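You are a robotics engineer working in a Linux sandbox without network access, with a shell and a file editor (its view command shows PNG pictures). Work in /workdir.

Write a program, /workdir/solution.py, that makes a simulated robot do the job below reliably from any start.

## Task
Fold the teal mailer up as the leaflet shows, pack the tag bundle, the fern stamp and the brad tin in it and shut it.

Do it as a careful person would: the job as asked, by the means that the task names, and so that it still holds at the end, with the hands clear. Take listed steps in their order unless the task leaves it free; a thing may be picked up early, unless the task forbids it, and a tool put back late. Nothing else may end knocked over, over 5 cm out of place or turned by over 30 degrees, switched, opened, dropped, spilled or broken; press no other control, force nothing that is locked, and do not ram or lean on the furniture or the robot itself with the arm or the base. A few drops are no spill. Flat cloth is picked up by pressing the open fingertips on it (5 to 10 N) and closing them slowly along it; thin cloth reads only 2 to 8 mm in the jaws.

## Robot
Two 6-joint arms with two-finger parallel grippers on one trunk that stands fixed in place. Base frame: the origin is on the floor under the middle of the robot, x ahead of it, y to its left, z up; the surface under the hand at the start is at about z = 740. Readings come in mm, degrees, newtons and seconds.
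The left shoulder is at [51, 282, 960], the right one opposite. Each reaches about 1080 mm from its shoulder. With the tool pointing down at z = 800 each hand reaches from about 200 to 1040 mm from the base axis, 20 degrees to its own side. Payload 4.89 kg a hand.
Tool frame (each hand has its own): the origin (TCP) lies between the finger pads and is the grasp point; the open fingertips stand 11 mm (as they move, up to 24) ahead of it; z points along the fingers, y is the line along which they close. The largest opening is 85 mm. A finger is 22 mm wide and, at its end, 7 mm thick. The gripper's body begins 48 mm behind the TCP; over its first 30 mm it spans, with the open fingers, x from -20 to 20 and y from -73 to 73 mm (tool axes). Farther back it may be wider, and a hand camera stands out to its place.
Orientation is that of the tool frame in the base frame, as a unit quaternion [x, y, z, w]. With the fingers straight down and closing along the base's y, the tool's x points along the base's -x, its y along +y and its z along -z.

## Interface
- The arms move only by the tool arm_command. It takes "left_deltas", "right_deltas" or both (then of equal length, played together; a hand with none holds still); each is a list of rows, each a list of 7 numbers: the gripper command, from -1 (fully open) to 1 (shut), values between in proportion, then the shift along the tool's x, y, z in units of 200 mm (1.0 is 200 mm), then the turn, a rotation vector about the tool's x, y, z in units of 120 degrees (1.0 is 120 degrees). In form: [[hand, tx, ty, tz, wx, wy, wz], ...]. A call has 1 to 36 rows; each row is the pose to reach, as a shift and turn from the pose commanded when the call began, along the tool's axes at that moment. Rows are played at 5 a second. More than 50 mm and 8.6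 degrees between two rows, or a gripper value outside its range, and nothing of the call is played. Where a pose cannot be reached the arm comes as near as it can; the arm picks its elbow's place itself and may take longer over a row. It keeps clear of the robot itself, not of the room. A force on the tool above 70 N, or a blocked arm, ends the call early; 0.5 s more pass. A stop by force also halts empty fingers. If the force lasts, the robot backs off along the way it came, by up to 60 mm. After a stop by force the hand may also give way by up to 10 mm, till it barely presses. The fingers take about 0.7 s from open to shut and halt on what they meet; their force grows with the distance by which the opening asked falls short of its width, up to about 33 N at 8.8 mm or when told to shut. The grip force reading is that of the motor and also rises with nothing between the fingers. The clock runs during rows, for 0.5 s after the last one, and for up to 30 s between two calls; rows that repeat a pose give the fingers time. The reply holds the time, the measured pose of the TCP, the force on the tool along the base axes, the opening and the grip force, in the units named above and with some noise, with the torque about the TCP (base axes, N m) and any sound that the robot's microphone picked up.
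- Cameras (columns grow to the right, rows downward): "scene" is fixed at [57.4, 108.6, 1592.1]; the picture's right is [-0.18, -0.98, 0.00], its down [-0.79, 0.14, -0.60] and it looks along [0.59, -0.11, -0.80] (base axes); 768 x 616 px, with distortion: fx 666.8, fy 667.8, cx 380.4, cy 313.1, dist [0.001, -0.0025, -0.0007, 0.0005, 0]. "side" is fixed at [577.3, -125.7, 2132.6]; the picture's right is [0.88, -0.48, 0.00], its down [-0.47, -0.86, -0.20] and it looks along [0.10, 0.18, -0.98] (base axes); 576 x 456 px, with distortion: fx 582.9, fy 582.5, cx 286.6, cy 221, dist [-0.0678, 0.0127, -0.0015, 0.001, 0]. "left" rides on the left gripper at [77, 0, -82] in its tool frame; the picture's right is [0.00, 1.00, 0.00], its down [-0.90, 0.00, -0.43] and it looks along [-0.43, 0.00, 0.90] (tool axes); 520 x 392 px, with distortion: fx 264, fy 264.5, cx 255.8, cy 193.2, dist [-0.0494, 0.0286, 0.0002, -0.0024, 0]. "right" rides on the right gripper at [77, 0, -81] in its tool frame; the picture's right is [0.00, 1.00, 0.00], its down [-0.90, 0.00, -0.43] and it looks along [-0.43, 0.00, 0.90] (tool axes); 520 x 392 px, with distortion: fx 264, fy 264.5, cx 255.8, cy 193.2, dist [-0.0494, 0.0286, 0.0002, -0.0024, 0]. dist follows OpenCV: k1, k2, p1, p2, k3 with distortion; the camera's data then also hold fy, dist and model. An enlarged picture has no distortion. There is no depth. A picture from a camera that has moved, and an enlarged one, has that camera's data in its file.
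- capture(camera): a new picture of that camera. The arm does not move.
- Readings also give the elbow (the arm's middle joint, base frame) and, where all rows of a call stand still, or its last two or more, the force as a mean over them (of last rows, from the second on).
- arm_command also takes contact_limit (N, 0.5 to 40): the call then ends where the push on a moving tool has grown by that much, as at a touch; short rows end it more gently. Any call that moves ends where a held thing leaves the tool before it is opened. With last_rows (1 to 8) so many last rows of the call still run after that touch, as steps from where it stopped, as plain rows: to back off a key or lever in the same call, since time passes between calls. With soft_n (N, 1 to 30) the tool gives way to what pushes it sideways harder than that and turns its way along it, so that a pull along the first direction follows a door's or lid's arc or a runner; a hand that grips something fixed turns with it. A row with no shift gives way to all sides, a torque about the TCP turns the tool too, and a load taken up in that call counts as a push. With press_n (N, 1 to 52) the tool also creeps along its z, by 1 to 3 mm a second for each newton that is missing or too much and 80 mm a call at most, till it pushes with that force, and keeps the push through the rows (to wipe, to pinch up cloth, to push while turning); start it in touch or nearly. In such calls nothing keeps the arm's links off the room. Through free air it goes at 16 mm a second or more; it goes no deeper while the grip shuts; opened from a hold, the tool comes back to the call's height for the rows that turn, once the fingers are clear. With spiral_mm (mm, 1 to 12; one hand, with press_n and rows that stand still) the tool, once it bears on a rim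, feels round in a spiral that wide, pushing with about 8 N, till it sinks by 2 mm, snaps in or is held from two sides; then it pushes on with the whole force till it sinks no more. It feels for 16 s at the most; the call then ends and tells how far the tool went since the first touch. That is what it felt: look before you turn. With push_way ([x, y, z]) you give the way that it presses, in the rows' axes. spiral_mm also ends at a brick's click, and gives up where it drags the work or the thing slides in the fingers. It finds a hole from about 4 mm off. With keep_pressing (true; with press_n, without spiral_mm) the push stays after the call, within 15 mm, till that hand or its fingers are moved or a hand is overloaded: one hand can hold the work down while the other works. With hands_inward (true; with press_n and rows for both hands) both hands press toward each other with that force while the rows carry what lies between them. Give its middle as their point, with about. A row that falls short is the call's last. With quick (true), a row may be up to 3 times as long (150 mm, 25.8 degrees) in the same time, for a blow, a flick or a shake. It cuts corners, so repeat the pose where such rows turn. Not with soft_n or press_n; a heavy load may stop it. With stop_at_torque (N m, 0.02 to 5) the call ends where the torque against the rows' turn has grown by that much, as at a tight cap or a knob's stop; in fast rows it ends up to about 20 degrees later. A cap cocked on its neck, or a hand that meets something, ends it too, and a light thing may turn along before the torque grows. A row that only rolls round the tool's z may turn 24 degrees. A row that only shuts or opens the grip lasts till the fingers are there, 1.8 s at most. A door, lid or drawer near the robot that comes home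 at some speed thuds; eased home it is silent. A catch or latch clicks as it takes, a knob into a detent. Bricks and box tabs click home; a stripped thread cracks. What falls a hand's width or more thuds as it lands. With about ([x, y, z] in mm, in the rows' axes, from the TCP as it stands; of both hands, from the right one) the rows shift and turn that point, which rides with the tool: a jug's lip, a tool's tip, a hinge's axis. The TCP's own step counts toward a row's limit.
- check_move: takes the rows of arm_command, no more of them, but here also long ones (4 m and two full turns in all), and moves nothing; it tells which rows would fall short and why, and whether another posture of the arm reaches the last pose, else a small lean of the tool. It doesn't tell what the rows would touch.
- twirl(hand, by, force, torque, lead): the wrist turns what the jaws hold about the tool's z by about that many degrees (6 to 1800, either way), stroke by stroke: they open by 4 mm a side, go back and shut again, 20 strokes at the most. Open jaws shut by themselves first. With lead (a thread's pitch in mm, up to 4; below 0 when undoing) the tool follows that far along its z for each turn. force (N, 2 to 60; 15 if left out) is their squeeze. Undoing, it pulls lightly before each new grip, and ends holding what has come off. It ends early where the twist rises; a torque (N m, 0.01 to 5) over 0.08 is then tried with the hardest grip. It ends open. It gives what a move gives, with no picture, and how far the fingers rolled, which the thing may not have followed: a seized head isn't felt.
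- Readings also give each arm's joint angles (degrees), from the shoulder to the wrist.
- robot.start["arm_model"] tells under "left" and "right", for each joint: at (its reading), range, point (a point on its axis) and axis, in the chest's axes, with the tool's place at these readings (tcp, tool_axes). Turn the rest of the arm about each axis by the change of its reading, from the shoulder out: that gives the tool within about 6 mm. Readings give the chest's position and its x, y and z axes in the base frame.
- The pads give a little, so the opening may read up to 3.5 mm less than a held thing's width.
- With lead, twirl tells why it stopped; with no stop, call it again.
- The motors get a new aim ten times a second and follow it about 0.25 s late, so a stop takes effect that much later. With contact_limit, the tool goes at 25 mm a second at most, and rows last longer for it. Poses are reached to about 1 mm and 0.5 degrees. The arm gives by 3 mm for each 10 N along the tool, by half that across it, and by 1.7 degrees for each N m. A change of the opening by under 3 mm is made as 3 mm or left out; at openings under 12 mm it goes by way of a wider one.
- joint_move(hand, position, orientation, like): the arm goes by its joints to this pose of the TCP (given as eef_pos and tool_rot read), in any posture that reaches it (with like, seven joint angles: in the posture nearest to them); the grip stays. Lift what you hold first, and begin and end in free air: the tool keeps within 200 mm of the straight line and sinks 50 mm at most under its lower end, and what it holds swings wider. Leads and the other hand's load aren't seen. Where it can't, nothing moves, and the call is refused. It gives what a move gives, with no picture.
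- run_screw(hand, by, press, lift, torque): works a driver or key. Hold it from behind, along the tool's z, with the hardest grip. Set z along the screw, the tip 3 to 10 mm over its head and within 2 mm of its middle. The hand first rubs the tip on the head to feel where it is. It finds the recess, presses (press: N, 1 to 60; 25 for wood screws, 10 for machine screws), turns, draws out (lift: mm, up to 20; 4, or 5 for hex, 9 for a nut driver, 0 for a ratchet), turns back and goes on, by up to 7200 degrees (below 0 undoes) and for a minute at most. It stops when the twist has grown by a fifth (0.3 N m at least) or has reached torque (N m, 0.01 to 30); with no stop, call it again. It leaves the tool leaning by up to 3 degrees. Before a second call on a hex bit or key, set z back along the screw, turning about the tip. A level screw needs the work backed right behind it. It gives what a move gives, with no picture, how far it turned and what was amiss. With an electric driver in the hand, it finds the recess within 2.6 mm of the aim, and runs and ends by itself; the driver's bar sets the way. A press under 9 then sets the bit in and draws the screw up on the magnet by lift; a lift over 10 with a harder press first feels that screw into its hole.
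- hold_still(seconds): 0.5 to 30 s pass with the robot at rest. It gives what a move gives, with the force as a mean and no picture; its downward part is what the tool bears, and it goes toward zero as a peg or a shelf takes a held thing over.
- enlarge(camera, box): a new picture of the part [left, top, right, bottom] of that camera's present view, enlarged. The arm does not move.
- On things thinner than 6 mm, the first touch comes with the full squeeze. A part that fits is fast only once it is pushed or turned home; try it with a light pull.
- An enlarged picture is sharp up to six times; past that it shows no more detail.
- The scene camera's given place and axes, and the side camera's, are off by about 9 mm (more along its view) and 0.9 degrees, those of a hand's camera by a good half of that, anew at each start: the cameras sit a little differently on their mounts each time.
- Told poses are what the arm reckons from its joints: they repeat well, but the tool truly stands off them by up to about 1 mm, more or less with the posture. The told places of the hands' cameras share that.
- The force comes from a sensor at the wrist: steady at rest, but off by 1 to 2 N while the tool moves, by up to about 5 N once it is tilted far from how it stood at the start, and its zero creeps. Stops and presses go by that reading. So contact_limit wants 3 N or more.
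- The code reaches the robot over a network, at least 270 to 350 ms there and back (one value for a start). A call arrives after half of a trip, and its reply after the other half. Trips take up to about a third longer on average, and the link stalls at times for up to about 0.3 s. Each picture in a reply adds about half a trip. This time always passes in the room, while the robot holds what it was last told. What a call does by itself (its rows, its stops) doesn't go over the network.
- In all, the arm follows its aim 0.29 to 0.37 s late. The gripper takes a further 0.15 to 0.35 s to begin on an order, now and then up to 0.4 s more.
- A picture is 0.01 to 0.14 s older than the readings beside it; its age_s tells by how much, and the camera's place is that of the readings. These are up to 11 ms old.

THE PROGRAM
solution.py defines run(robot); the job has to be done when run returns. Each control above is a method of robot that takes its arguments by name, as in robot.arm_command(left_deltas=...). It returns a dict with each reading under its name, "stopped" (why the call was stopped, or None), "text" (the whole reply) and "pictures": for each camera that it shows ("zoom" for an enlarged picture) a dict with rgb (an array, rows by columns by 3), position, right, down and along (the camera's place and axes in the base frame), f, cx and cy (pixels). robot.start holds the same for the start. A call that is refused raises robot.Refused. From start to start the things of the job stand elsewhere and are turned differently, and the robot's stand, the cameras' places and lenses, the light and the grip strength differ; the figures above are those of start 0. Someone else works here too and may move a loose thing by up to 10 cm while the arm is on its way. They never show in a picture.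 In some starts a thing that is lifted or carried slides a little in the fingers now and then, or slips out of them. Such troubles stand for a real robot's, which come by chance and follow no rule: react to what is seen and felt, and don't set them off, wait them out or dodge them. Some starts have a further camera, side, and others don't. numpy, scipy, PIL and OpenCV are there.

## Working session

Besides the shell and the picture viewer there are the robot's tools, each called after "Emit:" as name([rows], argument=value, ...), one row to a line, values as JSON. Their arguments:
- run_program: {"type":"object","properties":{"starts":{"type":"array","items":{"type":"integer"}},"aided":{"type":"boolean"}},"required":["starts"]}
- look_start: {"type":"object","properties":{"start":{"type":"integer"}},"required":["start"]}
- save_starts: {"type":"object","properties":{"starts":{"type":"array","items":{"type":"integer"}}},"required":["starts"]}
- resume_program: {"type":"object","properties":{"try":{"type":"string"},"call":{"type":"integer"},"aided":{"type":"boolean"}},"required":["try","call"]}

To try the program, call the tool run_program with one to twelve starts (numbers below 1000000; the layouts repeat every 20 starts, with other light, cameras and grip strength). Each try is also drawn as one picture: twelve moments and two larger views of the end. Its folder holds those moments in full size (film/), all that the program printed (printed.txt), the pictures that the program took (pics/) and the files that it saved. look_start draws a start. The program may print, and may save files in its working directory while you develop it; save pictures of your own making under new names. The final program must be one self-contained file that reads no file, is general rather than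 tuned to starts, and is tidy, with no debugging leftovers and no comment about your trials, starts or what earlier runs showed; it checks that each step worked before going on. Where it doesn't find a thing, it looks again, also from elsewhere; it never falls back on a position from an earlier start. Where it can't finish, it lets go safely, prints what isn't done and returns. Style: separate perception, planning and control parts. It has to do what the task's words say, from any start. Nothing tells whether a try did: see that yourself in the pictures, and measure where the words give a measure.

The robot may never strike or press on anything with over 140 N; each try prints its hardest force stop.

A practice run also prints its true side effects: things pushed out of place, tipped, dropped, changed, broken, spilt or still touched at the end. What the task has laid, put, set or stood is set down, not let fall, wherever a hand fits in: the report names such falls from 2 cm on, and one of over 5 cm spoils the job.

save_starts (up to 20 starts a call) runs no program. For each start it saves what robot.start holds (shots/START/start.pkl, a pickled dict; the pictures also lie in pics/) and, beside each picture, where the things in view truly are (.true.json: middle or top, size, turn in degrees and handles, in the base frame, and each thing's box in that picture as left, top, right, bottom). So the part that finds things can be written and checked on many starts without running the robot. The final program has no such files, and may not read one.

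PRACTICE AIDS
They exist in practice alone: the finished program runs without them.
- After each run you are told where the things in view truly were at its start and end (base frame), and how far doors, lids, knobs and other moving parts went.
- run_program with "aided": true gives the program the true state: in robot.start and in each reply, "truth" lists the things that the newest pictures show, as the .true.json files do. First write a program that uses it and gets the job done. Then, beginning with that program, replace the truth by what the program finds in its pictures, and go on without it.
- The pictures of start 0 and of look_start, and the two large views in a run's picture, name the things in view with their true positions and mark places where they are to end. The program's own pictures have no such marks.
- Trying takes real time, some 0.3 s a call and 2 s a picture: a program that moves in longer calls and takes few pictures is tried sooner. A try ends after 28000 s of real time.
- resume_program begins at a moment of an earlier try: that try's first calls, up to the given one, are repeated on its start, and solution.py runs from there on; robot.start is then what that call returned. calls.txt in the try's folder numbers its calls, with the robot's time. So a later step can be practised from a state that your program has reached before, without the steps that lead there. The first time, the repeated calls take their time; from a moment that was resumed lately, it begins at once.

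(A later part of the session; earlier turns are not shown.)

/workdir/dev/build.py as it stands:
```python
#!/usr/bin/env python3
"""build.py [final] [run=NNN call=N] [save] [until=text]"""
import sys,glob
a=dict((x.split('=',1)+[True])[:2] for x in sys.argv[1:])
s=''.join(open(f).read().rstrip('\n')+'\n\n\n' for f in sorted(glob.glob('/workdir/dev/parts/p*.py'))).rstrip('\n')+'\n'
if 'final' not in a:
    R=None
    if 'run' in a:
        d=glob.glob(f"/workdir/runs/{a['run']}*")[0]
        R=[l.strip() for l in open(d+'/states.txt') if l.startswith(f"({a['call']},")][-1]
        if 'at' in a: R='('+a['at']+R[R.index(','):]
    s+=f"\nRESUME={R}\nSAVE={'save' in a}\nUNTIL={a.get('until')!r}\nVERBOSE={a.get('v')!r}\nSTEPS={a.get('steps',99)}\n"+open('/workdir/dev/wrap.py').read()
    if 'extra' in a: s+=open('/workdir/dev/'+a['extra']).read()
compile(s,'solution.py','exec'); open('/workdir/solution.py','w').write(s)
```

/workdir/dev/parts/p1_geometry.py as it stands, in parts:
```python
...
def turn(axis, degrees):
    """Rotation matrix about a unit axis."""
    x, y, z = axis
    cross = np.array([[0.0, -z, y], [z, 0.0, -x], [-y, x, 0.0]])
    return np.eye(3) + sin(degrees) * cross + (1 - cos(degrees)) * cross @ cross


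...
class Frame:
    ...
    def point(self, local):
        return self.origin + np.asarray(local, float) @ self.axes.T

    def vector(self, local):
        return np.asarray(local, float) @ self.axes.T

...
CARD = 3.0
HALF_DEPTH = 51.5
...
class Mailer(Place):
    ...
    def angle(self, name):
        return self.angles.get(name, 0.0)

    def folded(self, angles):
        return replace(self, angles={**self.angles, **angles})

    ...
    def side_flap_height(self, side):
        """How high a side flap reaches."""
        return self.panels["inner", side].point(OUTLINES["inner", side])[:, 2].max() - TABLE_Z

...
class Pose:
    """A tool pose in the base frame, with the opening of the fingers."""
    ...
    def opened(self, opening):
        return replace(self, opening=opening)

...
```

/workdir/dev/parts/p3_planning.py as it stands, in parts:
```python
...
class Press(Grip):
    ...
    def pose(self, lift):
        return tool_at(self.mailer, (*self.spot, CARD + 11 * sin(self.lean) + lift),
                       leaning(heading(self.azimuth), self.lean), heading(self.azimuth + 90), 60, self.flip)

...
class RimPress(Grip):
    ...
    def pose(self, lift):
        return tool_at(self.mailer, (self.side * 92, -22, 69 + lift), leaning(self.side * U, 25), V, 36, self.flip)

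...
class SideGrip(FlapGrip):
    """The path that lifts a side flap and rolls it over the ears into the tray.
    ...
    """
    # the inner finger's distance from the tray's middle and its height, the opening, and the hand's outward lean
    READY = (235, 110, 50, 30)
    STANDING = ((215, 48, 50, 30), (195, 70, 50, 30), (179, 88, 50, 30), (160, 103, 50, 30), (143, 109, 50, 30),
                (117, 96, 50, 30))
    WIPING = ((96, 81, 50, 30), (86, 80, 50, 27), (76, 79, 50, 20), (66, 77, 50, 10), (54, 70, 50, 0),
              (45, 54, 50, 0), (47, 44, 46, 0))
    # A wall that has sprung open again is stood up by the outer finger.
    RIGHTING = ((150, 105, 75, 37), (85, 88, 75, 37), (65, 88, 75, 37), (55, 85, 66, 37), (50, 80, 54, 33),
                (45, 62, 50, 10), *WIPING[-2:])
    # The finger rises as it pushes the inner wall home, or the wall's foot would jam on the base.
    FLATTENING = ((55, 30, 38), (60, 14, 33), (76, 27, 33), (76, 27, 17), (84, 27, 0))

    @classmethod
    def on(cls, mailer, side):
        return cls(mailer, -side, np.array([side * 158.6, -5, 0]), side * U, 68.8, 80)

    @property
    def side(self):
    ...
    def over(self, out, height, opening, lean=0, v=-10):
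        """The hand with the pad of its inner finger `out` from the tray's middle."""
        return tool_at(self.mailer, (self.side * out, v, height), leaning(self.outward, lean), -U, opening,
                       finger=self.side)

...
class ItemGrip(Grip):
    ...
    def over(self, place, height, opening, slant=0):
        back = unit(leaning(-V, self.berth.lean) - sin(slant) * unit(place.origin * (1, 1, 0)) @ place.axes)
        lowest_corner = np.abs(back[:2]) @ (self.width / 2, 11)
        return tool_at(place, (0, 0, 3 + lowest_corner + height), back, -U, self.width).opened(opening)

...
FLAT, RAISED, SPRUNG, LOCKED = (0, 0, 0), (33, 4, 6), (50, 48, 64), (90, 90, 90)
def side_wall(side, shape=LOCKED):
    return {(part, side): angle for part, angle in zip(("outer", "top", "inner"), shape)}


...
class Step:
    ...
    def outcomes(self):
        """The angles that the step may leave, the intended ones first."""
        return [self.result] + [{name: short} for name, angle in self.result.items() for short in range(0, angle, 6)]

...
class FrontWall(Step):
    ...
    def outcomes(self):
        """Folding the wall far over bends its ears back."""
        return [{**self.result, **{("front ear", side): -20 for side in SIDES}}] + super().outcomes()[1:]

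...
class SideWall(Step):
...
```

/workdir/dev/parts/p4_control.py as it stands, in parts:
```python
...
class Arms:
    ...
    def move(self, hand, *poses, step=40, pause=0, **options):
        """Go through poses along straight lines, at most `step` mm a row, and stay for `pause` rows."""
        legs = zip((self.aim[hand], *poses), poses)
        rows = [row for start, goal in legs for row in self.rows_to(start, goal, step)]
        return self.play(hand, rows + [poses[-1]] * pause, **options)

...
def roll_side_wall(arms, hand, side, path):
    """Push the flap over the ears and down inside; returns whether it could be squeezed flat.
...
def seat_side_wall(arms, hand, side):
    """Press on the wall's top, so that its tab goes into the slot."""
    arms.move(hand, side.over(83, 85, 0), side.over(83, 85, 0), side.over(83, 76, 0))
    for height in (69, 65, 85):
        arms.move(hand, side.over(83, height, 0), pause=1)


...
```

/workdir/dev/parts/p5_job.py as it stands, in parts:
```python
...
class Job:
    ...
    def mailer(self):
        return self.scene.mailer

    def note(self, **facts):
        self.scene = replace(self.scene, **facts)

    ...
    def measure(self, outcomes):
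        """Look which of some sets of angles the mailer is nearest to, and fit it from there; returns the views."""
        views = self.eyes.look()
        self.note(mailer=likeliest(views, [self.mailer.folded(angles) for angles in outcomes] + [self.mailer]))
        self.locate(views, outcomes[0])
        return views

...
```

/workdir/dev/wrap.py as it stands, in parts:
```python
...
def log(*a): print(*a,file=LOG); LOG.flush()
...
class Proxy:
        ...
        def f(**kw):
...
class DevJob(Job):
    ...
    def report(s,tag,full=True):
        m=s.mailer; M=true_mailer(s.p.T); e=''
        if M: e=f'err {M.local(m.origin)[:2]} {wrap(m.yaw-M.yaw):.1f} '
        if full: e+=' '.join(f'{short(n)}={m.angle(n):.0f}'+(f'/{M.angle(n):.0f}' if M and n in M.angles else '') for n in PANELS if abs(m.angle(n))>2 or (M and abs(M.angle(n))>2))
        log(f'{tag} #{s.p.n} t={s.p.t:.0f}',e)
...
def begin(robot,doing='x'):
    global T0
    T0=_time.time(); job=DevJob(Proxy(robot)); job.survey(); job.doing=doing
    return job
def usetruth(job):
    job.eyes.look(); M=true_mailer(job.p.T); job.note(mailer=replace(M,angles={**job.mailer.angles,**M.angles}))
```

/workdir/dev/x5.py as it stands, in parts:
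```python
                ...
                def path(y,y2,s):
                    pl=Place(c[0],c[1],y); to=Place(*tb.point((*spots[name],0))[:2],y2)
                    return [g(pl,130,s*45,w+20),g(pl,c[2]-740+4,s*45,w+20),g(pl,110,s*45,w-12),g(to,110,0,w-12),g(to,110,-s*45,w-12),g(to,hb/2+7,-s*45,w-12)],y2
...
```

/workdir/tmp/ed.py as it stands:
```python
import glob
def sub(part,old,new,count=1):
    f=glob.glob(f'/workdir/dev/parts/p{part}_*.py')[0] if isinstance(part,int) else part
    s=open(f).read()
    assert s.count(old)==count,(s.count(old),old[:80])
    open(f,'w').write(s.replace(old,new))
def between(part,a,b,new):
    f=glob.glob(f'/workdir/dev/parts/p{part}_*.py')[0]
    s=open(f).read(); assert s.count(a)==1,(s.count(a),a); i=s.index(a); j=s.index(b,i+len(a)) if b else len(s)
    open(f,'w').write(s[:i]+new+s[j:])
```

```bash
cd /workdir; cat > dev/c.sh <<'E'
#!/bin/bash
cd /workdir; R=${1:-$(ls -d runs/* | tail -1)}; sed 's/ M\[[^]]*\]//; s/oF.*box\[[^]]*\][-0-9.]*//; s/stopped in row.*//; s/^ *//; s/ foot[LR]=(\([^|]*\)|[^)]*)/ f(\1)/g; s/  */ /g' $R/log.txt | cut -c1-140
E
chmod +x dev/c.sh; dev/c.sh
```

```text
m #275 t=731 err [ 2.4 -0.1] 0.8 F=89/89 B=93/93 feL=87/87 beL=91/91 feR=88 beR=89 oR=30 tR=5/4 iR=6/6
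height 81.4361479339359
.276 r [236.5 -10.1 35.5] o50.4 F[-2.6 0.2 0. ] F=89.1 B=92.7 L=-1.5 feL=87.1 beL=91.1 tR=4.2 iR=6.3
.277 r [216.3 -10.3 56.9] o50.4 F[-2.1 0.3 -0.7] oR=36.4
.278 r [200.4 -10.3 75.4] o50.4 F[-2.4 0.6 -0.8] oR=45.1 tR=5.3
.279 r [181.8 -9.8 90.5] o50.4 F[-2.1 0.5 -1.3] wR=-1.5 tR=6.3 iR=8.0
.280 r [164.4 -9.4 96.7] o50.4 F[-2.2 0.4 -1. ] oR=60.9 tR=7.4 iR=9.3
.281 r [139. -9.8 83.8] o50.4 F[-1.8 0.8 -0.7] feR=87.7 wR=-2.8 oR=71.5 tR=8.9 iR=10.7
.282 r [118.2 -9.5 69. ] o50.4 F[0.2 1.1 1.5] feR=88.9 beR=89.3 wR=-6.7 oR=84.2 tR=10.3 iR=11.8
.283 r [109.1 -9.4 70.4] o51.1 F[ 1.1 -0.1 3.3] wR=-8.5 oR=88.5 tR=12.2 iR=14.3
.284 r [99.6 -9.3 73. ] o52.4 F[0.7 1.2 3.9] oR=89.4 tR=16.9 iR=19.9
.285 r [92. -9.9 73.7] o52.8 F[2.8 0.9 1.7] feR=89.9 wR=-6.7 tR=19.7 iR=25.0
.286 r [78.9 -9.9 72.2] o53.5 F[3.1 0.4 1.9] B=91.8 wR=-4.7 oR=90.4 tR=33.1 iR=30.4
.287 r [69.7 -9.9 56.7] o55.6 F[2.1 0.2 3.8] wR=-3.7 tR=38.9 iR=41.5
.288 r [69.6 -9.5 47.1] o49.9 F[0.4 0. 6.7] tR=42.5 iR=48.5
.289 r [72.8 -9.1 35.4] o47.2 F[-2.2 0.4 7.6] wR=-2.8 oR=89.3 tR=46.5 iR=58.2
.290 r [69.9 -9.9 56.3] o54.0 F[-0.1 1. 2.3] tR=45.1 iR=49.6
.291 r [72.6 -9.7 33.5] o44.4 F[-3.3 0.9 4.6] tR=64.0 iR=101.8 f(66.1,8.6)
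.292 r [69.8 -9.3 54.7] o49.9 F[-0.1 0.5 0.6] feR=89.0 oR=85.6 tR=44.5 iR=75.7
.293 r [73.2 -9.7 30.7] o37.9 F[-1.4 0.8 1.2] oR=88.1 tR=53.1 iR=95.2 f(48.9,18.4)
.294 r [75.8 -9.9 14.3] o33.1 F[-1.5 1.3 0.8] tR=54.2 iR=106.2 f(60.9,11.5)
.295 r [ 91.9 -10.1 26.7] o33.1 F[-2.1 1.4 -1.5] feR=90.0 oR=90.4 tR=51.7 iR=122.5 f(76.1,7.7)
.296 r [84. -9.5 27. ] o17.6 F[-1.6 0.7 -0.7] f(75.7,7.8)
.297 r [84. -9.3 26.5] o9.2 F[-0. 1.6 -0.2] tR=57.6 f(81.8,6.9)
.298 r [83.9 -9.2 26.4] o9.2 F[ 2.5 -3.9 18.3] tR=58.9 iR=120.7 f(81.8,6.7)
.299 r [85. -9.6 20.1] o30.0 F[-1.3 0.7 -0.2] tR=55.0 iR=113.4 f(69.4,8.5)
.300 r [ 85.1 -10.1 85.1] o30.0 F[-0.5 0.2 -0.3] feR=87.1 wR=-1.5 oR=55.2 tR=32.9 iR=73.9
.301 r [82.8 -9.9 76.2] o0.0 F[-0.2 -0. 0.5] oR=50.8 tR=34.6 iR=79.1
.302 r [ 82.7 -10.1 70.2] o0.0 F[-0.6 0.1 3.1] oR=49.8 tR=36.4 iR=83.6
.303 r [ 82.6 -10. 69.7] o0.0 F[ 0.1 -3.7 10.8] 
.304 r [ 82.9 -10.4 85. ] o0.0 F[-0.8 0.8 -0.3] tR=33.3 iR=72.9
.305 r [256.1 -9.7 97.8] o49.6 F[-3.3 0.4 -1. ] iR=71.3
.310 r [179.8 -10.1 82.5] o74.8 F[-3. 0.3 -0.9] 
.311 r [114.6 -10.1 65.3] o74.8 F[-2.6 -0.3 -1.3] 
.312 r [ 94.5 -10.1 66. ] o74.8 F[-2.5 0.4 -0.8] oR=51.7
.313 r [84.5 -9.9 68. ] o70.8 F[ 4.1 -1.8 4.4] oR=62.0 tR=7.0 iR=91.2
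.314 r [77.7 -9.8 68.3] o67.2 F[ 6. -1.3 1.4] oR=70.0 tR=-33.8 iR=127.7
.315 r [69.8 -9.9 61.1] o66.8 F[-0.8 0.3 -2. ] feR=88.1 oR=75.5 tR=-2.0 iR=111.6
.316 r [ 69.6 -10.1 57. ] o66.8 F[ 0.1 1.1 -2.2] oL=1.6 oR=76.5 tR=6.4
.317 r [70.1 -9.9 53.4] o66.8 F[ 1.3 -2.5 10.9] oL=0.6
.318 r [69.4 -8.1 44.9] o66.0 F[-9.4 -1.9 17.7] feR=89.3 oR=78.0 tR=4.9 iR=114.3
.319 r [68.2 -9.5 55.2] o66.0 F[-4.3 2.1 -7.6] oL=3.6 feR=88.2 oR=76.5 tR=4.0
.320 r [71.6 -9.1 44.1] o66.8 F[-3.9 -4.3 17.3] beL=90.1 oL=0.4 feR=91.9
.321 r [69.5 -9.1 55.5] o66.5 F[-1.2 1.1 -7.5] oL=3.8 feR=88.1 oR=75.1 tR=4.9 iR=112.5
.322 r [71.8 -9.1 44.1] o66.8 F[-4.2 -3.7 16.5] oL=0.4 feR=95.0 oR=77.0
.323 r [69.4 -9.5 55.7] o66.5 F[-0.9 0.9 -7.6] oL=3.8 feR=88.1 oR=75.1
.324 r [71.8 -9.1 43.8] o66.8 F[-3.5 -3.5 16.6] oL=0.4 feR=94.1 oR=76.8
.325 r [69.2 -9.4 55.3] o66.8 F[-1.9 0.6 -7.3] oL=3.7 feR=88.2 oR=75.1
.326 r [71.8 -9. 43.3] o66.8 F[-1.4 -4.4 16.4] oL=0.3 feR=90.7 oR=77.1 iR=114.1
.327 r [69.1 -9.3 55.6] o66.8 F[-1.3 0.4 -7.4] oL=3.8 feR=88.2 oR=75.4 iR=112.1
.328 r [72.1 -8.8 43.3] o66.8 F[-1.9 -4.2 16.1] oL=0.3 feR=91.0 oR=77.0 iR=113.8
.329 r [69.3 -9.4 55.6] o66.8 F[-1. 1.7 -7.4] oL=4.0 feR=88.1 oR=75.2 iR=112.1
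.330 r [72. -8.9 43.3] o66.8 F[-1.3 -3.5 15.7] oL=0.3 feR=91.5 oR=77.0 iR=113.6
.331 r [69. -9.5 56. ] o66.8 F[-1.8 1.8 -7.7] oL=4.0 feR=88.2 oR=75.3 iR=112.1
.332 r [75.2 -7.8 37.7] o68.0 F[-23.1 1.4 18.3] oL=0.0 tR=3.8 iR=113.9
.333 r [ 81.2 -10.4 86.6] o68.0 F[-11.8 2.9 -13.2] B=90.3 beL=87.1 oL=15.2 feR=86.3 oR=56.5 tR=8.2 iR=109.6
.334 r [ 68.5 -71.5 93.8] o70.0 F[-7.2 26.3 -5.1] B=88.1 beL=95.7 oL=16.1 oR=51.9 iR=110.6
.335 r [ 69.3 -73.6 60.8] o72.5 F[-1.5 17.5 -0.4] beL=104.8 oL=5.6 feR=110.5 oR=55.2
.336 r [ 69.2 -59.2 57.6] o72.5 F[-2.9 6.7 -4.3] B=90.5 beL=103.7 oL=4.6 feR=121.0 oR=58.6
.337 r [ 69.2 -72.1 59.7] o72.5 F[-4.7 22.9 -5.5] beL=104.9 feR=93.5 oR=56.2
#338 STOP 
.338 r [ 71.6 -80.7 88.3] o22.1 F[ 4.5 -3.9 6.3] beL=102.9 oL=2.6 feR=85.5 oR=51.5 tR=5.6 iR=77.3
.339 r [ 72.1 -80.7 87.4] o22.1 F[ 8.1 -6.3 12.7] tR=7.2
.340 r [254.7 -7.3 92.1] o50.4 F[-3.1 0.4 -0.7] L=-0.4 beL=101.4 tR=-2.4 iR=64.8
.345 r [177.7 -9.3 78.3] o75.6 F[-2.7 0.1 -0.8] oR=39.8
.346 r [112.6 -10. 62.6] o75.6 F[-2.6 -0.2 -0.8] feR=86.5 oR=62.9 tR=7.4 iR=86.1
.347 r [92.8 -9.8 62.5] o75.6 F[-2.6 -0.6 -0.9] feR=87.5 oR=71.6
.348 r [ 79.2 -10.2 62.9] o66.5 F[-2.6 0.1 -0.6] tR=8.7 iR=88.7
.349 r [ 70.8 -10.2 62.9] o54.8 F[-1.6 -0.4 -1.1] feR=89.0 oR=85.3 tR=7.0 iR=84.8
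.350 r [ 67.8 -10. 54.9] o48.8 F[-0.5 0.4 -0.3] oR=88.2 tR=13.2 iR=98.7
.351 r [ 67.6 -10.1 51.5] o48.8 F[-0.1 1.3 -0.4] tR=15.2 iR=104.5
.352 r [ 67.7 -10.2 42. ] o46.0 F[-0.8 0.9 1.6] oR=89.4 tR=18.4 iR=110.7
.353 r [ 71. -10.3 27.9] o38.9 F[ 0.3 -0.5 1.9] tR=22.4 iR=122.4 f(47.9,21.4)
.354 r [ 73.8 -10.1 12.3] o33.1 F[0.5 1.6 1.9] tR=25.0 iR=131.2 f(58.9,15.0)
.355 r [ 88.6 -10.2 23.6] o33.1 F[-5.7 0.8 -2.3] oL=3.6 feR=90.2 beR=90.2 oR=90.5 tR=33.8 f(67.3,11.0)
.356 r [ 82.5 -10.4 24.1] o18.8 F[ 2.1 -0. -0.3] tR=39.6 iR=127.9 f(69.6,9.9)
.357 r [ 84.6 -10.3 23.3] o9.6 F[ 8.5 0.4 -0.2] tR=57.1 iR=122.3 f(81.7,6.9)
.358 r [84.7 -9.8 22.4] o9.6 F[13.3 -2.6 14.3] beL=100.5 tR=59.0 iR=120.5 f(81.7,6.7)
.359 r [ 81.4 -10.3 17. ] o30.4 F[-1.9 0.3 -0.5] oR=89.6 tR=45.6 iR=118.7 f(65.7,10.6)
.360 r [83.4 -9.9 82.7] o30.4 F[-0.7 0.6 -0.2] feR=87.1 beR=88.9 oR=57.6 tR=27.4 iR=80.2
.361 r [80.9 -9.9 73. ] o0.0 F[-0.7 1.1 0.5] oR=50.8 tR=29.4 iR=88.2
.362 r [ 80.3 -10.3 70.3] o0.0 F[ 0.2 -0.9 9.8] iR=89.9
.363 r [ 80. -10.3 70.1] o0.0 F[ 1.9 -5.4 18.3] feR=90.1 beR=89.9
.364 r [81. -9.8 82.4] o0.0 F[-1. 0.1 -0.4] feR=87.1 beR=89.0 tR=28.3 iR=80.5
.365 r [ 68.7 -79.9 83. ] o0.0 F[-0.6 0.9 -0.5] oR=49.3 tR=27.3 iR=77.8
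.366 r [ 67.9 -80.6 48.1] o0.0 F[-0.8 0.3 0.4] 
.367 r [ 69.2 -62.8 47.2] o0.0 F[ 2.1 -5.2 1.7] F=90.8
.368 r [ 68.1 -80.1 47.7] o0.0 F[-1. 0.7 -0.4] 
.369 r [ 68.9 -80.5 82.7] o0.0 F[-0.7 0.6 -0.3] 
.370 r [254.6 -8.3 92.1] o49.9 F[-3. -0.3 -0.6] F=89.4 B=89.6 feL=86.1 beL=87.8 oL=0.5 tR=19.2 iR=61.8
.375 r [177.7 -8.1 77.5] o75.1 F[-2.6 0.6 -0.8] oR=44.7
.376 r [111.7 -9.5 62.3] o75.1 F[-2.5 -0.1 -1. ] oR=54.5 tR=25.4 iR=74.8
.377 r [92.3 -9.2 62.3] o75.1 F[-2.5 0.1 -0.8] oR=57.2 tR=27.0 iR=78.1
.378 r [78.5 -8.6 61.8] o66.0 F[-2. 0.8 -1.2] oR=67.2
.379 r [70.4 -9.4 62.4] o54.4 F[-1.1 -0. -1.6] feR=88.8 oR=83.1
.380 r [66.6 -9.3 54.9] o50.4 F[-0.3 1.1 -0.4] oR=86.2 tR=29.4 iR=83.3
.381 r [66.7 -9.2 51.5] o50.4 F[0.5 0.2 0. ] tR=31.3 iR=89.4
.382 r [67. -9.8 41.5] o45.6 F[-0.1 1.2 0.9] oR=88.1 tR=33.9 iR=97.2
.383 r [70.9 -9.5 27.5] o39.1 F[-0.8 0.6 1. ] tR=38.4 iR=108.3 f(48.8,21.0)
.384 r [73.1 -9.8 11.1] o33.1 F[-1.1 1. 0.6] oR=89.1 tR=41.4 iR=116.8 f(59.6,13.5)
.385 r [88.9 -9.3 23.4] o33.6 F[-3.8 0.9 -1.8] oL=1.6 feR=90.1 beR=90.1 oR=90.4 tR=43.1 iR=126.7 f(71.9,9.2)
.386 r [81.1 -9.1 23.9] o16.8 F[-1.3 1.1 -0.4] tR=45.6 iR=124.9 f(72.5,8.8)
.387 r [84. -9.1 23.6] o9.2 F[6.7 0.3 0. ] tR=57.3 iR=122.2 f(81.8,6.9)
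.388 r [83.9 -8.7 23.4] o9.2 F[ 8.2 -5.9 17. ] tR=58.9 iR=120.7 f(81.8,6.7)
.389 r [81.2 -9.3 16.8] o30.4 F[-1.4 0.3 0. ] tR=48.0 iR=117.6 f(66.9,10.0)
.390 r [82.6 -9.1 81.8] o30.0 F[-0.5 1. -0.5] oL=0.7 feR=87.1 beR=88.9 oR=56.6 tR=29.7 iR=79.1
.391 r [80.5 -9.4 72.9] o0.0 F[-0.6 0.7 0.9] oR=50.3 tR=31.1 iR=86.6
.392 r [80.2 -9. 70. ] o0.0 F[-0.2 -0.9 9.9] iR=88.1
.393 r [80.2 -9. 69.7] o0.0 F[ 0.5 -2.8 17.1] feR=88.0
.394 r [80.9 -9.5 81.6] o0.0 F[-0.8 1. -0.5] feR=87.1 tR=30.1 iR=79.5
.395 r [ 68.1 -79.5 82.5] o0.0 F[-0.7 1. 0.1] iR=77.9
.396 r [ 68.3 -80. 47.2] o0.0 F[-0.4 0.5 0.9] oR=48.9
.397 r [ 68.7 -61.8 46.8] o0.0 F[ 1. -4.5 0.9] F=92.7 feR=88.0
.398 r [ 67.9 -79.3 46.9] o0.0 F[-0.1 0.8 -0.3] F=89.4 feR=87.1
.399 r [ 68.1 -79.3 81.8] o0.0 F[-0.8 1. -0.3] 
.400 r [254.3 -7.3 91.6] o49.6 F[-3. 0.5 -0.5] beL=74.5 tR=21.7 iR=61.9
.405 r [177.1 -7.6 77.2] o74.8 F[-2.6 1.1 -0.2] oR=43.4
.406 r [112.1 -8. 61.9] o74.8 F[-2.2 1.1 -0.5] oR=53.4 tR=27.4 iR=74.1
.407 r [92. -8.3 62.2] o74.8 F[-2.1 1.5 -0.6] oR=52.2 tR=28.9 iR=77.1
.408 r [83. -7.9 64. ] o70.8 F[4.3 1.2 2.5] oR=62.1 tR=8.8 iR=91.8
.409 r [77. -8.3 64.6] o67.2 F[ 8.8 0.3 -1.8] oR=69.4 tR=-35.2 iR=132.6
.410 r [67.2 -8.6 57. ] o65.5 F[ 0.4 1.6 -2.1] feR=88.3 oR=77.6 tR=-5.5 iR=115.9
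.411 r [66.9 -8.1 53.6] o65.5 F[ 0.2 1.5 -2.9] oR=79.7 tR=2.3
.412 r [67.8 -8.3 49.3] o65.5 F[ 1.9 -1.8 9.3] 
.413 r [66.4 -7.7 38.4] o61.9 F[-9.7 -1.2 15.8] oR=83.0 tR=-1.6 iR=125.0
.414 r [65.1 -9. 49.3] o60.8 F[-4.5 2.1 -8.1] oL=3.6 tR=-2.6
.415 r [68. -8.4 36.9] o60.0 F[-4.9 -3.3 14.8] oL=0.0 feR=90.5 beR=93.2 oR=84.7 iR=127.7
.416 r [64.7 -9.1 48.1] o58.3 F[-7. 1.6 -9.9] oL=3.9 feR=89.0 beR=88.9 tR=-7.0 iR=131.2
.417 r [68.2 -8.3 31.7] o54.8 F[-6.8 -1.2 6.6] beL=73.3 oL=0.0 oR=87.0 tR=-5.1 iR=135.5
.418 r [64.7 -9.1 46.2] o56.4 F[ -8.2 2.5 -12.4] B=88.6 oL=4.8 oR=85.5 tR=-2.3 iR=129.8
.419 r [68.9 -8.6 30.8] o54.4 F[-5.4 -1.9 5.1] oL=0.0 oR=87.2 tR=-3.5 iR=134.9
.420 r [64.9 -9.3 45.8] o55.6 F[ -6.3 1.6 -11.9] oL=4.9 oR=85.8 tR=-2.4 iR=130.5
.421 r [69.1 -8.5 30.7] o54.0 F[-4.8 -2.2 5.5] oL=0.0 oR=87.3 iR=135.0
.422 r [65.1 -9.2 46.4] o55.6 F[ -5.9 1.9 -11.3] oL=5.2 oR=85.7 tR=-0.5 iR=129.0
.423 r [69.5 -7.7 29.8] o53.5 F[-4. 0.3 2.4] beL=72.2 oL=0.0 oR=87.5 tR=-2.5 iR=135.2
.424 r [64.9 -9.5 46.4] o55.6 F[ -6.7 2.9 -12.5] beL=73.3 oL=5.3 oR=85.7 tR=-0.2 iR=128.9
.425 r [69.7 -8.3 29.6] o53.2 F[-3.9 0.5 1.4] beL=72.0 oL=0.0 oR=87.6 tR=-2.5 iR=135.5
.426 r [65.1 -9.4 47.1] o55.6 F[ -6.9 3. -11.4] beL=73.2 oL=5.5 oR=85.7 tR=0.8 iR=128.1
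#427 STOP 
.427 r [79.7 -8.9 13.5] o30.4 F[-2.8 2.6 -2.5] beL=72.1 oL=1.9 feR=90.0 beR=90.0 oR=90.4 tR=24.5 iR=134.3 f(61.6,13.7)
.428 r [ 82.6 -10.2 18.5] o30.8 F[-4.4 0.7 -1.4] oL=3.4 tR=29.3 iR=132.9 f(64.8,12.1)
.429 r [ 86.1 -10. 87. ] o30.0 F[-0.1 0.7 -0.2] oL=0.4 feR=87.4 beR=89.0 oR=67.3 tR=6.5 iR=91.4
.430 r [ 70.4 -80.3 86.9] o0.0 F[-0.1 1.6 0.1] tR=4.4 iR=81.4
.431 r [ 70.3 -80.6 51.7] o0.0 F[-0.5 1.3 0.6] oR=51.5
.432 r [ 70.2 -61.7 51.1] o0.0 F[ 0.8 -2. 0.4] F=91.2
.433 r [ 70.5 -79.7 51.6] o0.0 F[-0.9 1.1 -0.4] 
.434 r [ 70. -80.1 86.1] o0.0 F[-0.4 0.4 -0.2] 
.435 r [256.9 -9.7 99.1] o50.4 F[-2.4 1.3 -0.6] F=89.4 feL=84.2 beL=65.4 tR=-3.7 iR=64.5
.440 r [180.1 -10.4 84. ] o75.1 F[-2. 1.5 -0.5] oR=39.9
.441 r [114.6 -10. 67. ] o75.1 F[-1.5 1.6 -0.5] oR=56.8 iR=87.7
.442 r [ 94.9 -10.5 66.5] o75.1 F[-1.5 2. -0.2] oR=64.5 iR=88.8
.443 r [81.6 -9.5 67. ] o66.5 F[-0.7 1.8 -1.3] oR=67.1 iR=90.4
.444 r [72.8 -9.6 66.9] o54.0 F[-0.2 1.2 -1.2] feR=88.7 oR=82.1 iR=85.4
.445 r [ 70. -10.1 59.1] o49.2 F[0.2 1.7 0.1] oR=84.6 iR=99.6
.446 r [70.4 -9.7 55.7] o49.2 F[0.5 0.8 0.8] iR=106.2
.447 r [70.2 -9.8 45.2] o45.1 F[0.5 0.8 1.3] oR=86.7 iR=114.2
.448 r [73.8 -9.8 31.4] o38.4 F[-0.5 0.4 0.7] oR=88.5 iR=125.3
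.449 r [ 76.9 -10.4 15.9] o33.6 F[-0.8 0.9 1.2] feR=89.8 oR=90.3 iR=134.1
.450 r [89.7 -9.9 26.7] o34.8 F[-7.5 1. -3.6] beR=90.3 iR=130.4
.451 r [ 83.2 -10.2 27.7] o17.2 F[-4.4 1. -1.9] iR=127.8
.452 r [ 85.4 -10. 27.6] o9.2 F[ 1. -1.5 0.1] iR=123.8
.453 r [85.5 -9.7 26.2] o9.2 F[ 3.2 -4. 12.3] iR=120.8
.454 r [85.4 -9.8 21.2] o30.0 F[-1.5 1.3 0.4] iR=119.8
.455 r [ 85.2 -10. 86.7] o30.0 F[-0. 0.8 -0.4] feR=87.1 beR=88.6 oR=51.8 iR=81.7
.456 r [ 82.9 -10.2 77.2] o0.0 F[-0.4 1.1 0.4] iR=85.7
.457 r [ 83.4 -10. 70.5] o0.0 F[0.2 0.6 1.1] oR=49.8 iR=91.0
.458 r [83.3 -9.8 70. ] o0.0 F[-0.2 -0.8 7.3] 
.459 r [ 83.4 -10.3 86.3] o0.0 F[-0.5 0.4 -0.4] iR=81.6
.460 r [ 69.7 -79.7 86.2] o0.0 F[ 0.1 1.1 -0.3] 
.461 r [ 70.3 -79.7 51.5] o0.0 F[-0.1 0.9 0.4] 
.462 r [ 71.3 -62.6 51.1] o0.0 F[ 3. -4.8 0.9] F=92.7 feL=83.0 feR=88.0
.463 r [ 70.2 -80.2 51.2] o0.0 F[-0.1 1.1 0.2] F=89.4 beL=64.5 feR=87.1
.464 r [ 70.2 -80.1 86.5] o0.0 F[-0.3 1.2 -0.7] 
.465 r [257.2 -10.5 98.9] o49.6 F[-1.3 1.9 -0.3] 
.470 r [180. -10.3 84.3] o75.6 F[-1.2 1.6 -0.5] tR=27.2
.471 r [114.7 -10.2 67.2] o75.6 F[-1.4 2.1 -0.6] 
.472 r [95.5 -9.7 66.9] o75.6 F[-1.3 1.5 -0.9] oR=50.8
.473 r [81.8 -9.7 66.8] o66.0 F[-1.2 1.3 -1.2] oR=67.8
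.474 r [72.6 -9.7 66.4] o54.0 F[-0. 1.3 -1.4] feR=88.8 oR=83.1
.475 r [69.6 -9.8 58.9] o49.9 F[ 0.6 1.4 -0.2] oR=85.0 iR=82.8
.476 r [70.2 -9.5 55.5] o49.9 F[0.3 0.4 0.1] tR=29.5 iR=89.0
.477 r [ 70.4 -10.1 45.3] o45.1 F[0.4 0.8 1.1] oR=87.2 tR=32.2 iR=97.2
.478 r [74.2 -9.8 31. ] o38.9 F[-0.8 0.5 0.4] tR=37.0 iR=109.2 f(48.6,21.5)
.479 r [76.3 -9.8 15.4] o32.9 F[-0.4 1. 0.7] oR=89.2 tR=40.3 iR=118.3 f(60.1,13.4)
.480 r [ 90.7 -10.2 27.1] o33.1 F[-4.2 0.6 -2.7] feR=90.2 beR=90.2 oR=90.5 tR=42.9 iR=127.2 f(72.2,9.1)
.481 r [84.5 -9.9 27.8] o17.6 F[-2. 0.9 -0.5] tR=47.1 iR=124.7 f(73.8,8.5)
.482 r [ 85.2 -10.3 27.7] o9.2 F[ 3.1 0.4 -0.6] tR=57.1 iR=122.3 f(81.7,6.9)
.483 r [ 85.2 -10.2 27.4] o9.2 F[ 3.1 -4.9 14. ] tR=59.0 iR=120.6 f(81.8,6.7)
.484 r [84.9 -9.7 21.3] o30.0 F[-1.6 0.1 -0.4] tR=47.7 iR=118.5 f(67.6,9.8)
.485 r [ 85.6 -10.2 86.2] o30.0 F[0.2 0.6 0. ] feR=87.1 beR=88.7 oR=51.8 tR=29.0 iR=81.7
.486 r [83.3 -9.9 77.3] o0.0 F[0. 0.7 0.6] iR=83.3
.487 r [ 83.3 -10.2 70.7] o0.0 F[0.3 0.8 0.7] oR=50.3 tR=30.9 iR=89.0
.488 r [ 83.3 -10.3 70.2] o0.0 F[ 0.1 -0.4 7.1] 
.489 r [83.6 -9.9 86.1] o0.0 F[-0.1 0.7 -0.5] tR=29.9 iR=81.6
.490 r [ 70.2 -80. 86.2] o0.0 F[-0.1 1.3 0.2] 
.491 r [ 70. -80.5 51.3] o0.0 F[0.3 1. 0.1] 
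.492 r [ 70.7 -62.3 51.2] o0.0 F[ 1. -4.1 0.3] F=92.7 feR=88.0
.493 r [ 69.7 -80. 51.7] o0.0 F[0.3 1.6 0. ] F=89.4 feR=87.1
.494 r [ 70.2 -79.9 86.7] o0.0 F[ 0.1 1.1 -0.5] 
.495 r [256.8 -10.4 99. ] o49.6 F[-1.6 1.9 -0.6] 
```

```bash
cd /workdir; cat > dev/x7.py <<'E'

def turned(m,pose,degrees):
    rotation=turn(m.vector(U),degrees); hinge=m.point((0,HALF_DEPTH,CARD/2))
    return Pose(hinge+rotation@(pose.position-hinge),rotation@pose.axes,pose.opening)
def run(robot):
    job=begin(robot,'wall'); usetruth(job); arms=job.arms; hand='right'
    arms.aim['left']=arms.aim['left'].opened(0)
    for _ in range(4):
        job.measure([{"back": angle} for angle in (88, 92, 84, 80, 76, 72)])
        b=job.mailer.angle('back')
        if 85<b<90: break
        arms.move('left',turned(job.mailer,arms.aim['left'],88-b),pause=3)
    job.note(mailer=job.mailer.folded(side_wall(1,RAISED)))
    job.measure(SideWall(1).outcomes()); job.report('m'); log('height',job.mailer.side_flap_height(1))
    side=SideGrip.on(job.mailer,1)
    if roll_side_wall(arms, hand, side, side.STANDING + side.WIPING): seat_side_wall(arms, hand, side)
    job.report('end')
E
python3 dev/build.py run=084_start118 call=206 at=267 v=wall extra=x7.py
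```

```text
(no output)
```

Emit:
resume_program(try="084_start118", call=267, aided=true)

```text
start 118: the program ran to its end; ended at 794 s after 44 calls; force stops 0; side effects: swap box left dust is still touched; swap box left back ear is still touched; picture: runs/088_start118/film.png
truly, at the start (base frame, mm): teal mailer middle [414.0, 156.0, 741.0], turned -40.0 degrees; tag bundle middle [813.0, -110.0, 748.0], turned -41.0 degrees; teal mailer inside top [416.0, 159.0, 743.0], turned -40.0 degrees; fern stamp middle [630.0, -90.0, 748.0], turned 35.0 degrees; brad tin middle [676.0, -146.0, 748.0], turned -135.0 degrees; teal mailer lid middle [523.0, 285.0, 741.0], turned to -0.0 degrees (shut 90.0, open 0.0); teal mailer right lid wing middle [600.0, 219.0, 741.0], turned to 0.0 degrees (shut 90.0, open 0.0); teal mailer back wall middle [469.0, 221.0, 741.0], turned to -0.0 degrees (shut 90.0, open 0.0); teal mailer tuck flap middle [574.0, 345.0, 741.0], turned to -0.0 degrees (shut 90.0, open 0.0); teal mailer right back ear middle [550.0, 150.0, 741.0], turned to 0.0 degrees (shut 90.0, open 0.0); teal mailer left lid wing middle [445.0, 350.0, 741.0], turned to 0.0 degrees (shut 90.0, open 0.0); notched top rail middle [930.0, -442.0, 752.0], turned 45.0 degrees; teal mailer left back ear middle [386.0, 289.0, 741.0], turned to 0.0 degrees (shut 90.0, open 0.0); notched top rail middle [969.0, -403.0, 752.0], turned 45.0 degrees; teal mailer right outer wall middle [507.0, 77.0, 741.0], turned to -0.0 degrees (shut 90.0, open 0.0); yellow fence card middle [1020.0, -352.0, 803.0], turned -45.0 degrees
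truly, at the end (base frame, mm): teal mailer middle [467.0, 162.0, 742.0], turned -68.0 degrees; tag bundle middle [813.0, -110.0, 748.0], turned -41.0 degrees; teal mailer inside top [471.0, 163.0, 743.0], turned -68.0 degrees; fern stamp middle [630.0, -90.0, 748.0], turned 35.0 degrees; brad tin middle [676.0, -146.0, 748.0], turned -135.0 degrees; teal mailer left back ear middle [462.0, 251.0, 773.0], turned to 89.3 degrees (shut 90.0, open 0.0); teal mailer right wall top middle [499.0, 82.0, 809.0], turned to 88.7 degrees (shut 90.0, open 0.0); teal mailer left front ear middle [408.0, 231.0, 774.0], turned to 87.1 degrees (shut 90.0, open 0.0); teal mailer left outer wall middle [422.0, 275.0, 742.0], turned to 0.8 degrees (shut 90.0, open 0.0); teal mailer right lid wing middle [552.0, 86.0, 858.0], turned to -1.4 degrees (shut 90.0, open 0.0); teal mailer right inner wall middle [497.0, 86.0, 776.0], turned to 90.7 degrees (shut 90.0, open 0.0); teal mailer right outer wall middle [500.0, 79.0, 775.0], turned to 89.6 degrees (shut 90.0, open 0.0); teal mailer right front ear middle [471.0, 72.0, 774.0], turned to 89.4 degrees (shut 90.0, open 0.0); teal mailer left wall top middle [409.0, 309.0, 742.0], turned to -0.0 degrees (shut 90.0, open 0.0); teal mailer right back ear middle [525.0, 93.0, 773.0], turned to 89.5 degrees (shut 90.0, open 0.0); teal mailer back wall middle [514.0, 180.0, 775.0], turned to 91.0 degrees (shut 90.0, open 0.0)
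truly, parts that move: teal mailer lid turns from 90 (shut) to 0 (open) degrees: -0 at the start, -1.5 to -0 on the way, -1.4 at the end; teal mailer right lid wing turns from 90 (shut) to 0 (open) degrees: 0 at the start, -1.4 to 0 on the way, -1.4 at the end; teal mailer back wall turns from 90 (shut) to 0 (open) degrees: -0 at the start, -0 to 92.7 on the way, 91 at the end; teal mailer tuck flap turns from 90 (shut) to 0 (open) degrees: -0 at the start, -0 to -0 on the way, -0 at the end; teal mailer right back ear turns from 90 (shut) to 0 (open) degrees: 0 at the start, 0 to 90.1 on the way, 89.5 at the end; teal mailer left lid wing turns from 90 (shut) to 0 (open) degrees: 0 at the start, 0 to 0.1 on the way, 0.1 at the end; teal mailer left back ear turns from 90 (shut) to 0 (open) degrees: 0 at the start, 0 to 91.8 on the way, 89.3 at the end; teal mailer right outer wall turns from 90 (shut) to 0 (open) degrees: -0 at the start, -0 to 90.4 on the way, 89.6 at the end
```

```bash
cd /workdir; dev/c.sh | head -60;  sed 's/ M\[[^]]*\]//' $(ls -d runs/* | tail -1)/log.txt | grep -o "oF[^]]*]" | awk 'NR%3==0' | tr '\n' ' '
```

```text
back 92.8/92.7 #275 t=731 err [2.7 0.4] 1.1 
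.276 l [-86.9 28.1 8.1] o2.9 F[ 0.2 -3.2 17.3] F=89.1 B=89.1 L=-1.4 feL=87.1 beL=90.7 tR=4.2 iR=6.3
back 89.3/89.3 #280 t=737 err [ 2.6 -0. ] 1.0 
m #284 t=737 err [ 2.5 -0.3] 0.8 F=89/89 B=89/90 feL=87/87 beL=91/91 feR=88 beR=89 oR=27 tR=9/4 iR=7/6
height 80.91009281837955
.285 r [236.6 -10.2 35.4] o50.4 F[-2.7 0.7 -0.4] 
.286 r [216.6 -9.9 57. ] o50.4 F[-2.5 0.8 -1.3] oR=36.4
.287 r [200.6 -10.1 75.1] o50.4 F[-2.1 0.6 -1.2] oR=45.0 tR=5.3
.288 r [181.2 -10.3 90.6] o50.4 F[-2. 0.6 -1.1] wR=-1.4 tR=6.3 iR=8.1
.289 r [164.4 -10.2 96.9] o50.4 F[-2.1 0.3 -1. ] oR=60.7 tR=7.5 iR=9.4
.290 r [138.5 -10.2 83.7] o50.4 F[-1.9 0.6 -0.1] feR=87.8 oR=72.1
.291 r [117.6 -10.2 68.6] o50.4 F[-1.8 0.6 0.2] B=90.0 feR=89.0 beR=89.1 oR=85.4
.292 r [108.5 -9.6 69.7] o50.9 F[ 0.5 -0.9 1.4] feR=90.0 beR=90.0 oR=90.4 tR=11.6 iR=10.5
.293 r [99.6 -9.7 72.1] o51.6 F[1.1 0.6 2. ] tR=20.3 iR=17.9
.294 r [90.7 -9.8 73.8] o52.4 F[ 1.9 -0.2 1.2] tR=33.0
.295 r [79.3 -9.7 71.6] o52.8 F[2.1 1. 2. ] beL=91.8 tR=54.4
.296 r [ 69.7 -10. 55.4] o53.2 F[0.5 1.2 3.3] tR=82.5
.297 r [69. -9.8 46. ] o49.9 F[-2. -0.8 4.5] tR=98.8 iR=23.3
.298 r [70.9 -9.7 33.1] o43.2 F[-6. 1. 5.7] iR=61.9 f(59.8,6.0)
.299 r [ 69.9 -10.3 54.2] o50.4 F[0. 0.6 0.1] feR=88.8 beR=89.0 oR=83.6 tR=77.3 iR=41.3
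.300 r [73.6 -9.8 30.4] o38.9 F[-1.5 0.6 1.1] oR=88.8 tR=97.2 iR=49.7 f(45.9,13.8)
.301 r [75.9 -9.8 14.6] o33.1 F[-1.4 0.5 1.9] iR=62.3 f(59.5,6.4)
.302 r [88.4 -9. 26.5] o34.8 F[-12.1 4.2 -3.1] beL=87.8 oL=1.3 tR=94.4 iR=68.3 f(62.0,6.0)
.303 r [83.9 -9.4 26.9] o19.9 F[-0.9 0.9 0. ] tR=83.4 iR=83.9 f(67.1,5.9)
.304 r [ 85.1 -10.3 25.8] o9.6 F[ 2.1 -0.8 -0.3] B=91.0 beL=89.5 oR=90.0 tR=70.6 iR=109.5 f(81.8,5.5)
.305 r [ 85.1 -10.1 25.1] o9.6 F[ 3.6 -6.1 14.2] feR=89.8 f(81.8,5.4)
.306 r [84.2 -9.8 19.8] o30.4 F[-0.7 0.5 -0.5] tR=77.6 iR=101.7 f(80.7,4.7)
.307 r [ 84.1 -10.1 85.3] o30.4 F[-0.7 0.8 -0.5] f(80.6,4.7)
.308 r [ 82.6 -10. 76.1] o0.0 F[-0.6 1. -0.2] tR=78.6 iR=100.7 f(80.7,4.6)
#309 heard: click
.309 r [82.9 -9.9 70.8] o0.0 F[-0.5 -1.5 3.4] tR=81.7 iR=97.7 f(80.7,4.2)
.310 r [82.4 -9.8 70. ] o0.0 F[-0.6 -1.9 10.6] tR=88.6 iR=90.8 f(80.6,3.4)
.311 r [83. -9.6 85.2] o0.0 F[-0.6 0.6 -0.6] f(80.6,3.4)
end #311 t=794 err [ 0.9 -3.5] -1.0 F=89/89 B=89/91 feL=87/87 beL=91/89 feR=88/89 beR=89/90 oR=27/90 tR=9/89 iR=7/91
oF[-0.6 -1.1 15.8] oF[-0.6 -1.1 15.4] oF[-0.3 -0.7 15.2] oF[-0.3 -0.5 15. ] oF[ 0.  -0.5 14.9] oF[ 0.3 -0.3 13.6] oF[ 0.7  0.8 13.4] oF[ 0.9  1.2 13.5] oF[ 0.9  1.3 13. ] 
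```

```bash
cd /workdir; python3 - <<'E'
import sys; sys.path.insert(0,'tmp')
from ed import *
sub(3,'''    RIGHTING = ((150, 105, 75, 37), (85, 88, 75, 37), (65, 88, 75, 37), (55, 85, 66, 37), (50, 80, 54, 33),
                (45, 62, 50, 10), *WIPING[-2:])
''','''    RIGHTING = ((160, 76, 50, 38), (86, 74, 50, 38), (74, 80, 50, 38), (55, 82, 50, 38), (47, 72, 50, 20), *WIPING[-2:])
    # Shut fingers stand such a wall up and press on its top, which bends the outer crease farther.
    CREASING = ((170, 60, 0, 40), (130, 55, 0, 40), (113, 67, 0, 40), (96, 73, 0, 40), (86, 72, 0, 40), (84, 67, 0, 40),
                (83, 61, 0, 40), (95, 110, 0, 40))
''')
E
cat > dev/x8.py <<'E'

def run(robot):
    job=begin(robot,'wall'); usetruth(job); arms=job.arms; hand='right'
    arms.aim['left']=arms.aim['left'].opened(0)
    side=SideGrip.on(job.mailer,1)
    for w in side.CREASING: arms.move(hand, side.over(*w), step=8, pause=1)
    if roll_side_wall(arms, hand, side, side.RIGHTING): seat_side_wall(arms, hand, side)
    job.report('end')
E
python3 dev/build.py run=084_start118 call=206 at=305 v=wall extra=x8.py
```

```text
(no output)
```

Emit:
resume_program(try="087_start118", call=305, aided=true)

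```text
start 118: the program ran to its end; ended at 848 s after 31 calls; force stops 0; side effects: swap box is still touched; swap box left back ear is still touched; swap box right inner is still touched; swap box left side is still touched; picture: runs/089_start118/film.png
truly, at the start (base frame, mm): teal mailer middle [414.0, 156.0, 741.0], turned -40.0 degrees; tag bundle middle [813.0, -110.0, 748.0], turned -41.0 degrees; teal mailer inside top [416.0, 159.0, 743.0], turned -40.0 degrees; fern stamp middle [630.0, -90.0, 748.0], turned 35.0 degrees; brad tin middle [676.0, -146.0, 748.0], turned -135.0 degrees; teal mailer lid middle [523.0, 285.0, 741.0], turned to -0.0 degrees (shut 90.0, open 0.0); teal mailer right lid wing middle [600.0, 219.0, 741.0], turned to 0.0 degrees (shut 90.0, open 0.0); teal mailer back wall middle [469.0, 221.0, 741.0], turned to -0.0 degrees (shut 90.0, open 0.0); teal mailer tuck flap middle [574.0, 345.0, 741.0], turned to -0.0 degrees (shut 90.0, open 0.0); teal mailer right back ear middle [550.0, 150.0, 741.0], turned to 0.0 degrees (shut 90.0, open 0.0); teal mailer left lid wing middle [445.0, 350.0, 741.0], turned to 0.0 degrees (shut 90.0, open 0.0); notched top rail middle [930.0, -442.0, 752.0], turned 45.0 degrees; teal mailer left back ear middle [386.0, 289.0, 741.0], turned to 0.0 degrees (shut 90.0, open 0.0); notched top rail middle [969.0, -403.0, 752.0], turned 45.0 degrees; teal mailer right outer wall middle [507.0, 77.0, 741.0], turned to -0.0 degrees (shut 90.0, open 0.0); yellow fence card middle [1020.0, -352.0, 803.0], turned -45.0 degrees
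truly, at the end (base frame, mm): teal mailer middle [465.0, 162.0, 741.0], turned -69.0 degrees; tag bundle middle [813.0, -110.0, 748.0], turned -41.0 degrees; teal mailer inside top [469.0, 163.0, 743.0], turned -69.0 degrees; fern stamp middle [630.0, -90.0, 748.0], turned 35.0 degrees; brad tin middle [676.0, -146.0, 748.0], turned -135.0 degrees; teal mailer left back ear middle [461.0, 251.0, 773.0], turned to 90.3 degrees (shut 90.0, open 0.0); teal mailer left front ear middle [407.0, 232.0, 774.0], turned to 87.0 degrees (shut 90.0, open 0.0); teal mailer left outer wall middle [422.0, 276.0, 742.0], turned to 0.4 degrees (shut 90.0, open 0.0); teal mailer right inner wall middle [505.0, 58.0, 808.0], turned to 76.4 degrees (shut 90.0, open 0.0); teal mailer right lid wing middle [548.0, 85.0, 858.0], turned to -1.4 degrees (shut 90.0, open 0.0); teal mailer right front ear middle [468.0, 71.0, 774.0], turned to 87.1 degrees (shut 90.0, open 0.0); teal mailer left wall top middle [409.0, 310.0, 742.0], turned to -0.0 degrees (shut 90.0, open 0.0); teal mailer right wall top middle [515.0, 32.0, 790.0], turned to 34.0 degrees (shut 90.0, open 0.0); teal mailer right back ear middle [522.0, 92.0, 773.0], turned to 89.0 degrees (shut 90.0, open 0.0); teal mailer back wall middle [512.0, 180.0, 775.0], turned to 91.5 degrees (shut 90.0, open 0.0); teal mailer right outer wall middle [505.0, 56.0, 764.0], turned to 42.0 degrees (shut 90.0, open 0.0)
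truly, parts that move: teal mailer lid turns from 90 (shut) to 0 (open) degrees: -0 at the start, -1.5 to -0 on the way, -1.3 at the end; teal mailer right lid wing turns from 90 (shut) to 0 (open) degrees: 0 at the start, -8.5 to 0 on the way, -1.4 at the end; teal mailer back wall turns from 90 (shut) to 0 (open) degrees: -0 at the start, -0 to 92.7 on the way, 91.5 at the end; teal mailer tuck flap turns from 90 (shut) to 0 (open) degrees: -0 at the start, -0 to -0 on the way, -0 at the end; teal mailer right back ear turns from 90 (shut) to 0 (open) degrees: 0 at the start, 0 to 90 on the way, 89 at the end; teal mailer left lid wing turns from 90 (shut) to 0 (open) degrees: 0 at the start, 0 to 0.1 on the way, 0.1 at the end; teal mailer left back ear turns from 90 (shut) to 0 (open) degrees: 0 at the start, 0 to 91.6 on the way, 90.3 at the end; teal mailer right outer wall turns from 90 (shut) to 0 (open) degrees: -0 at the start, -0 to 90.4 on the way, 42 at the end
```

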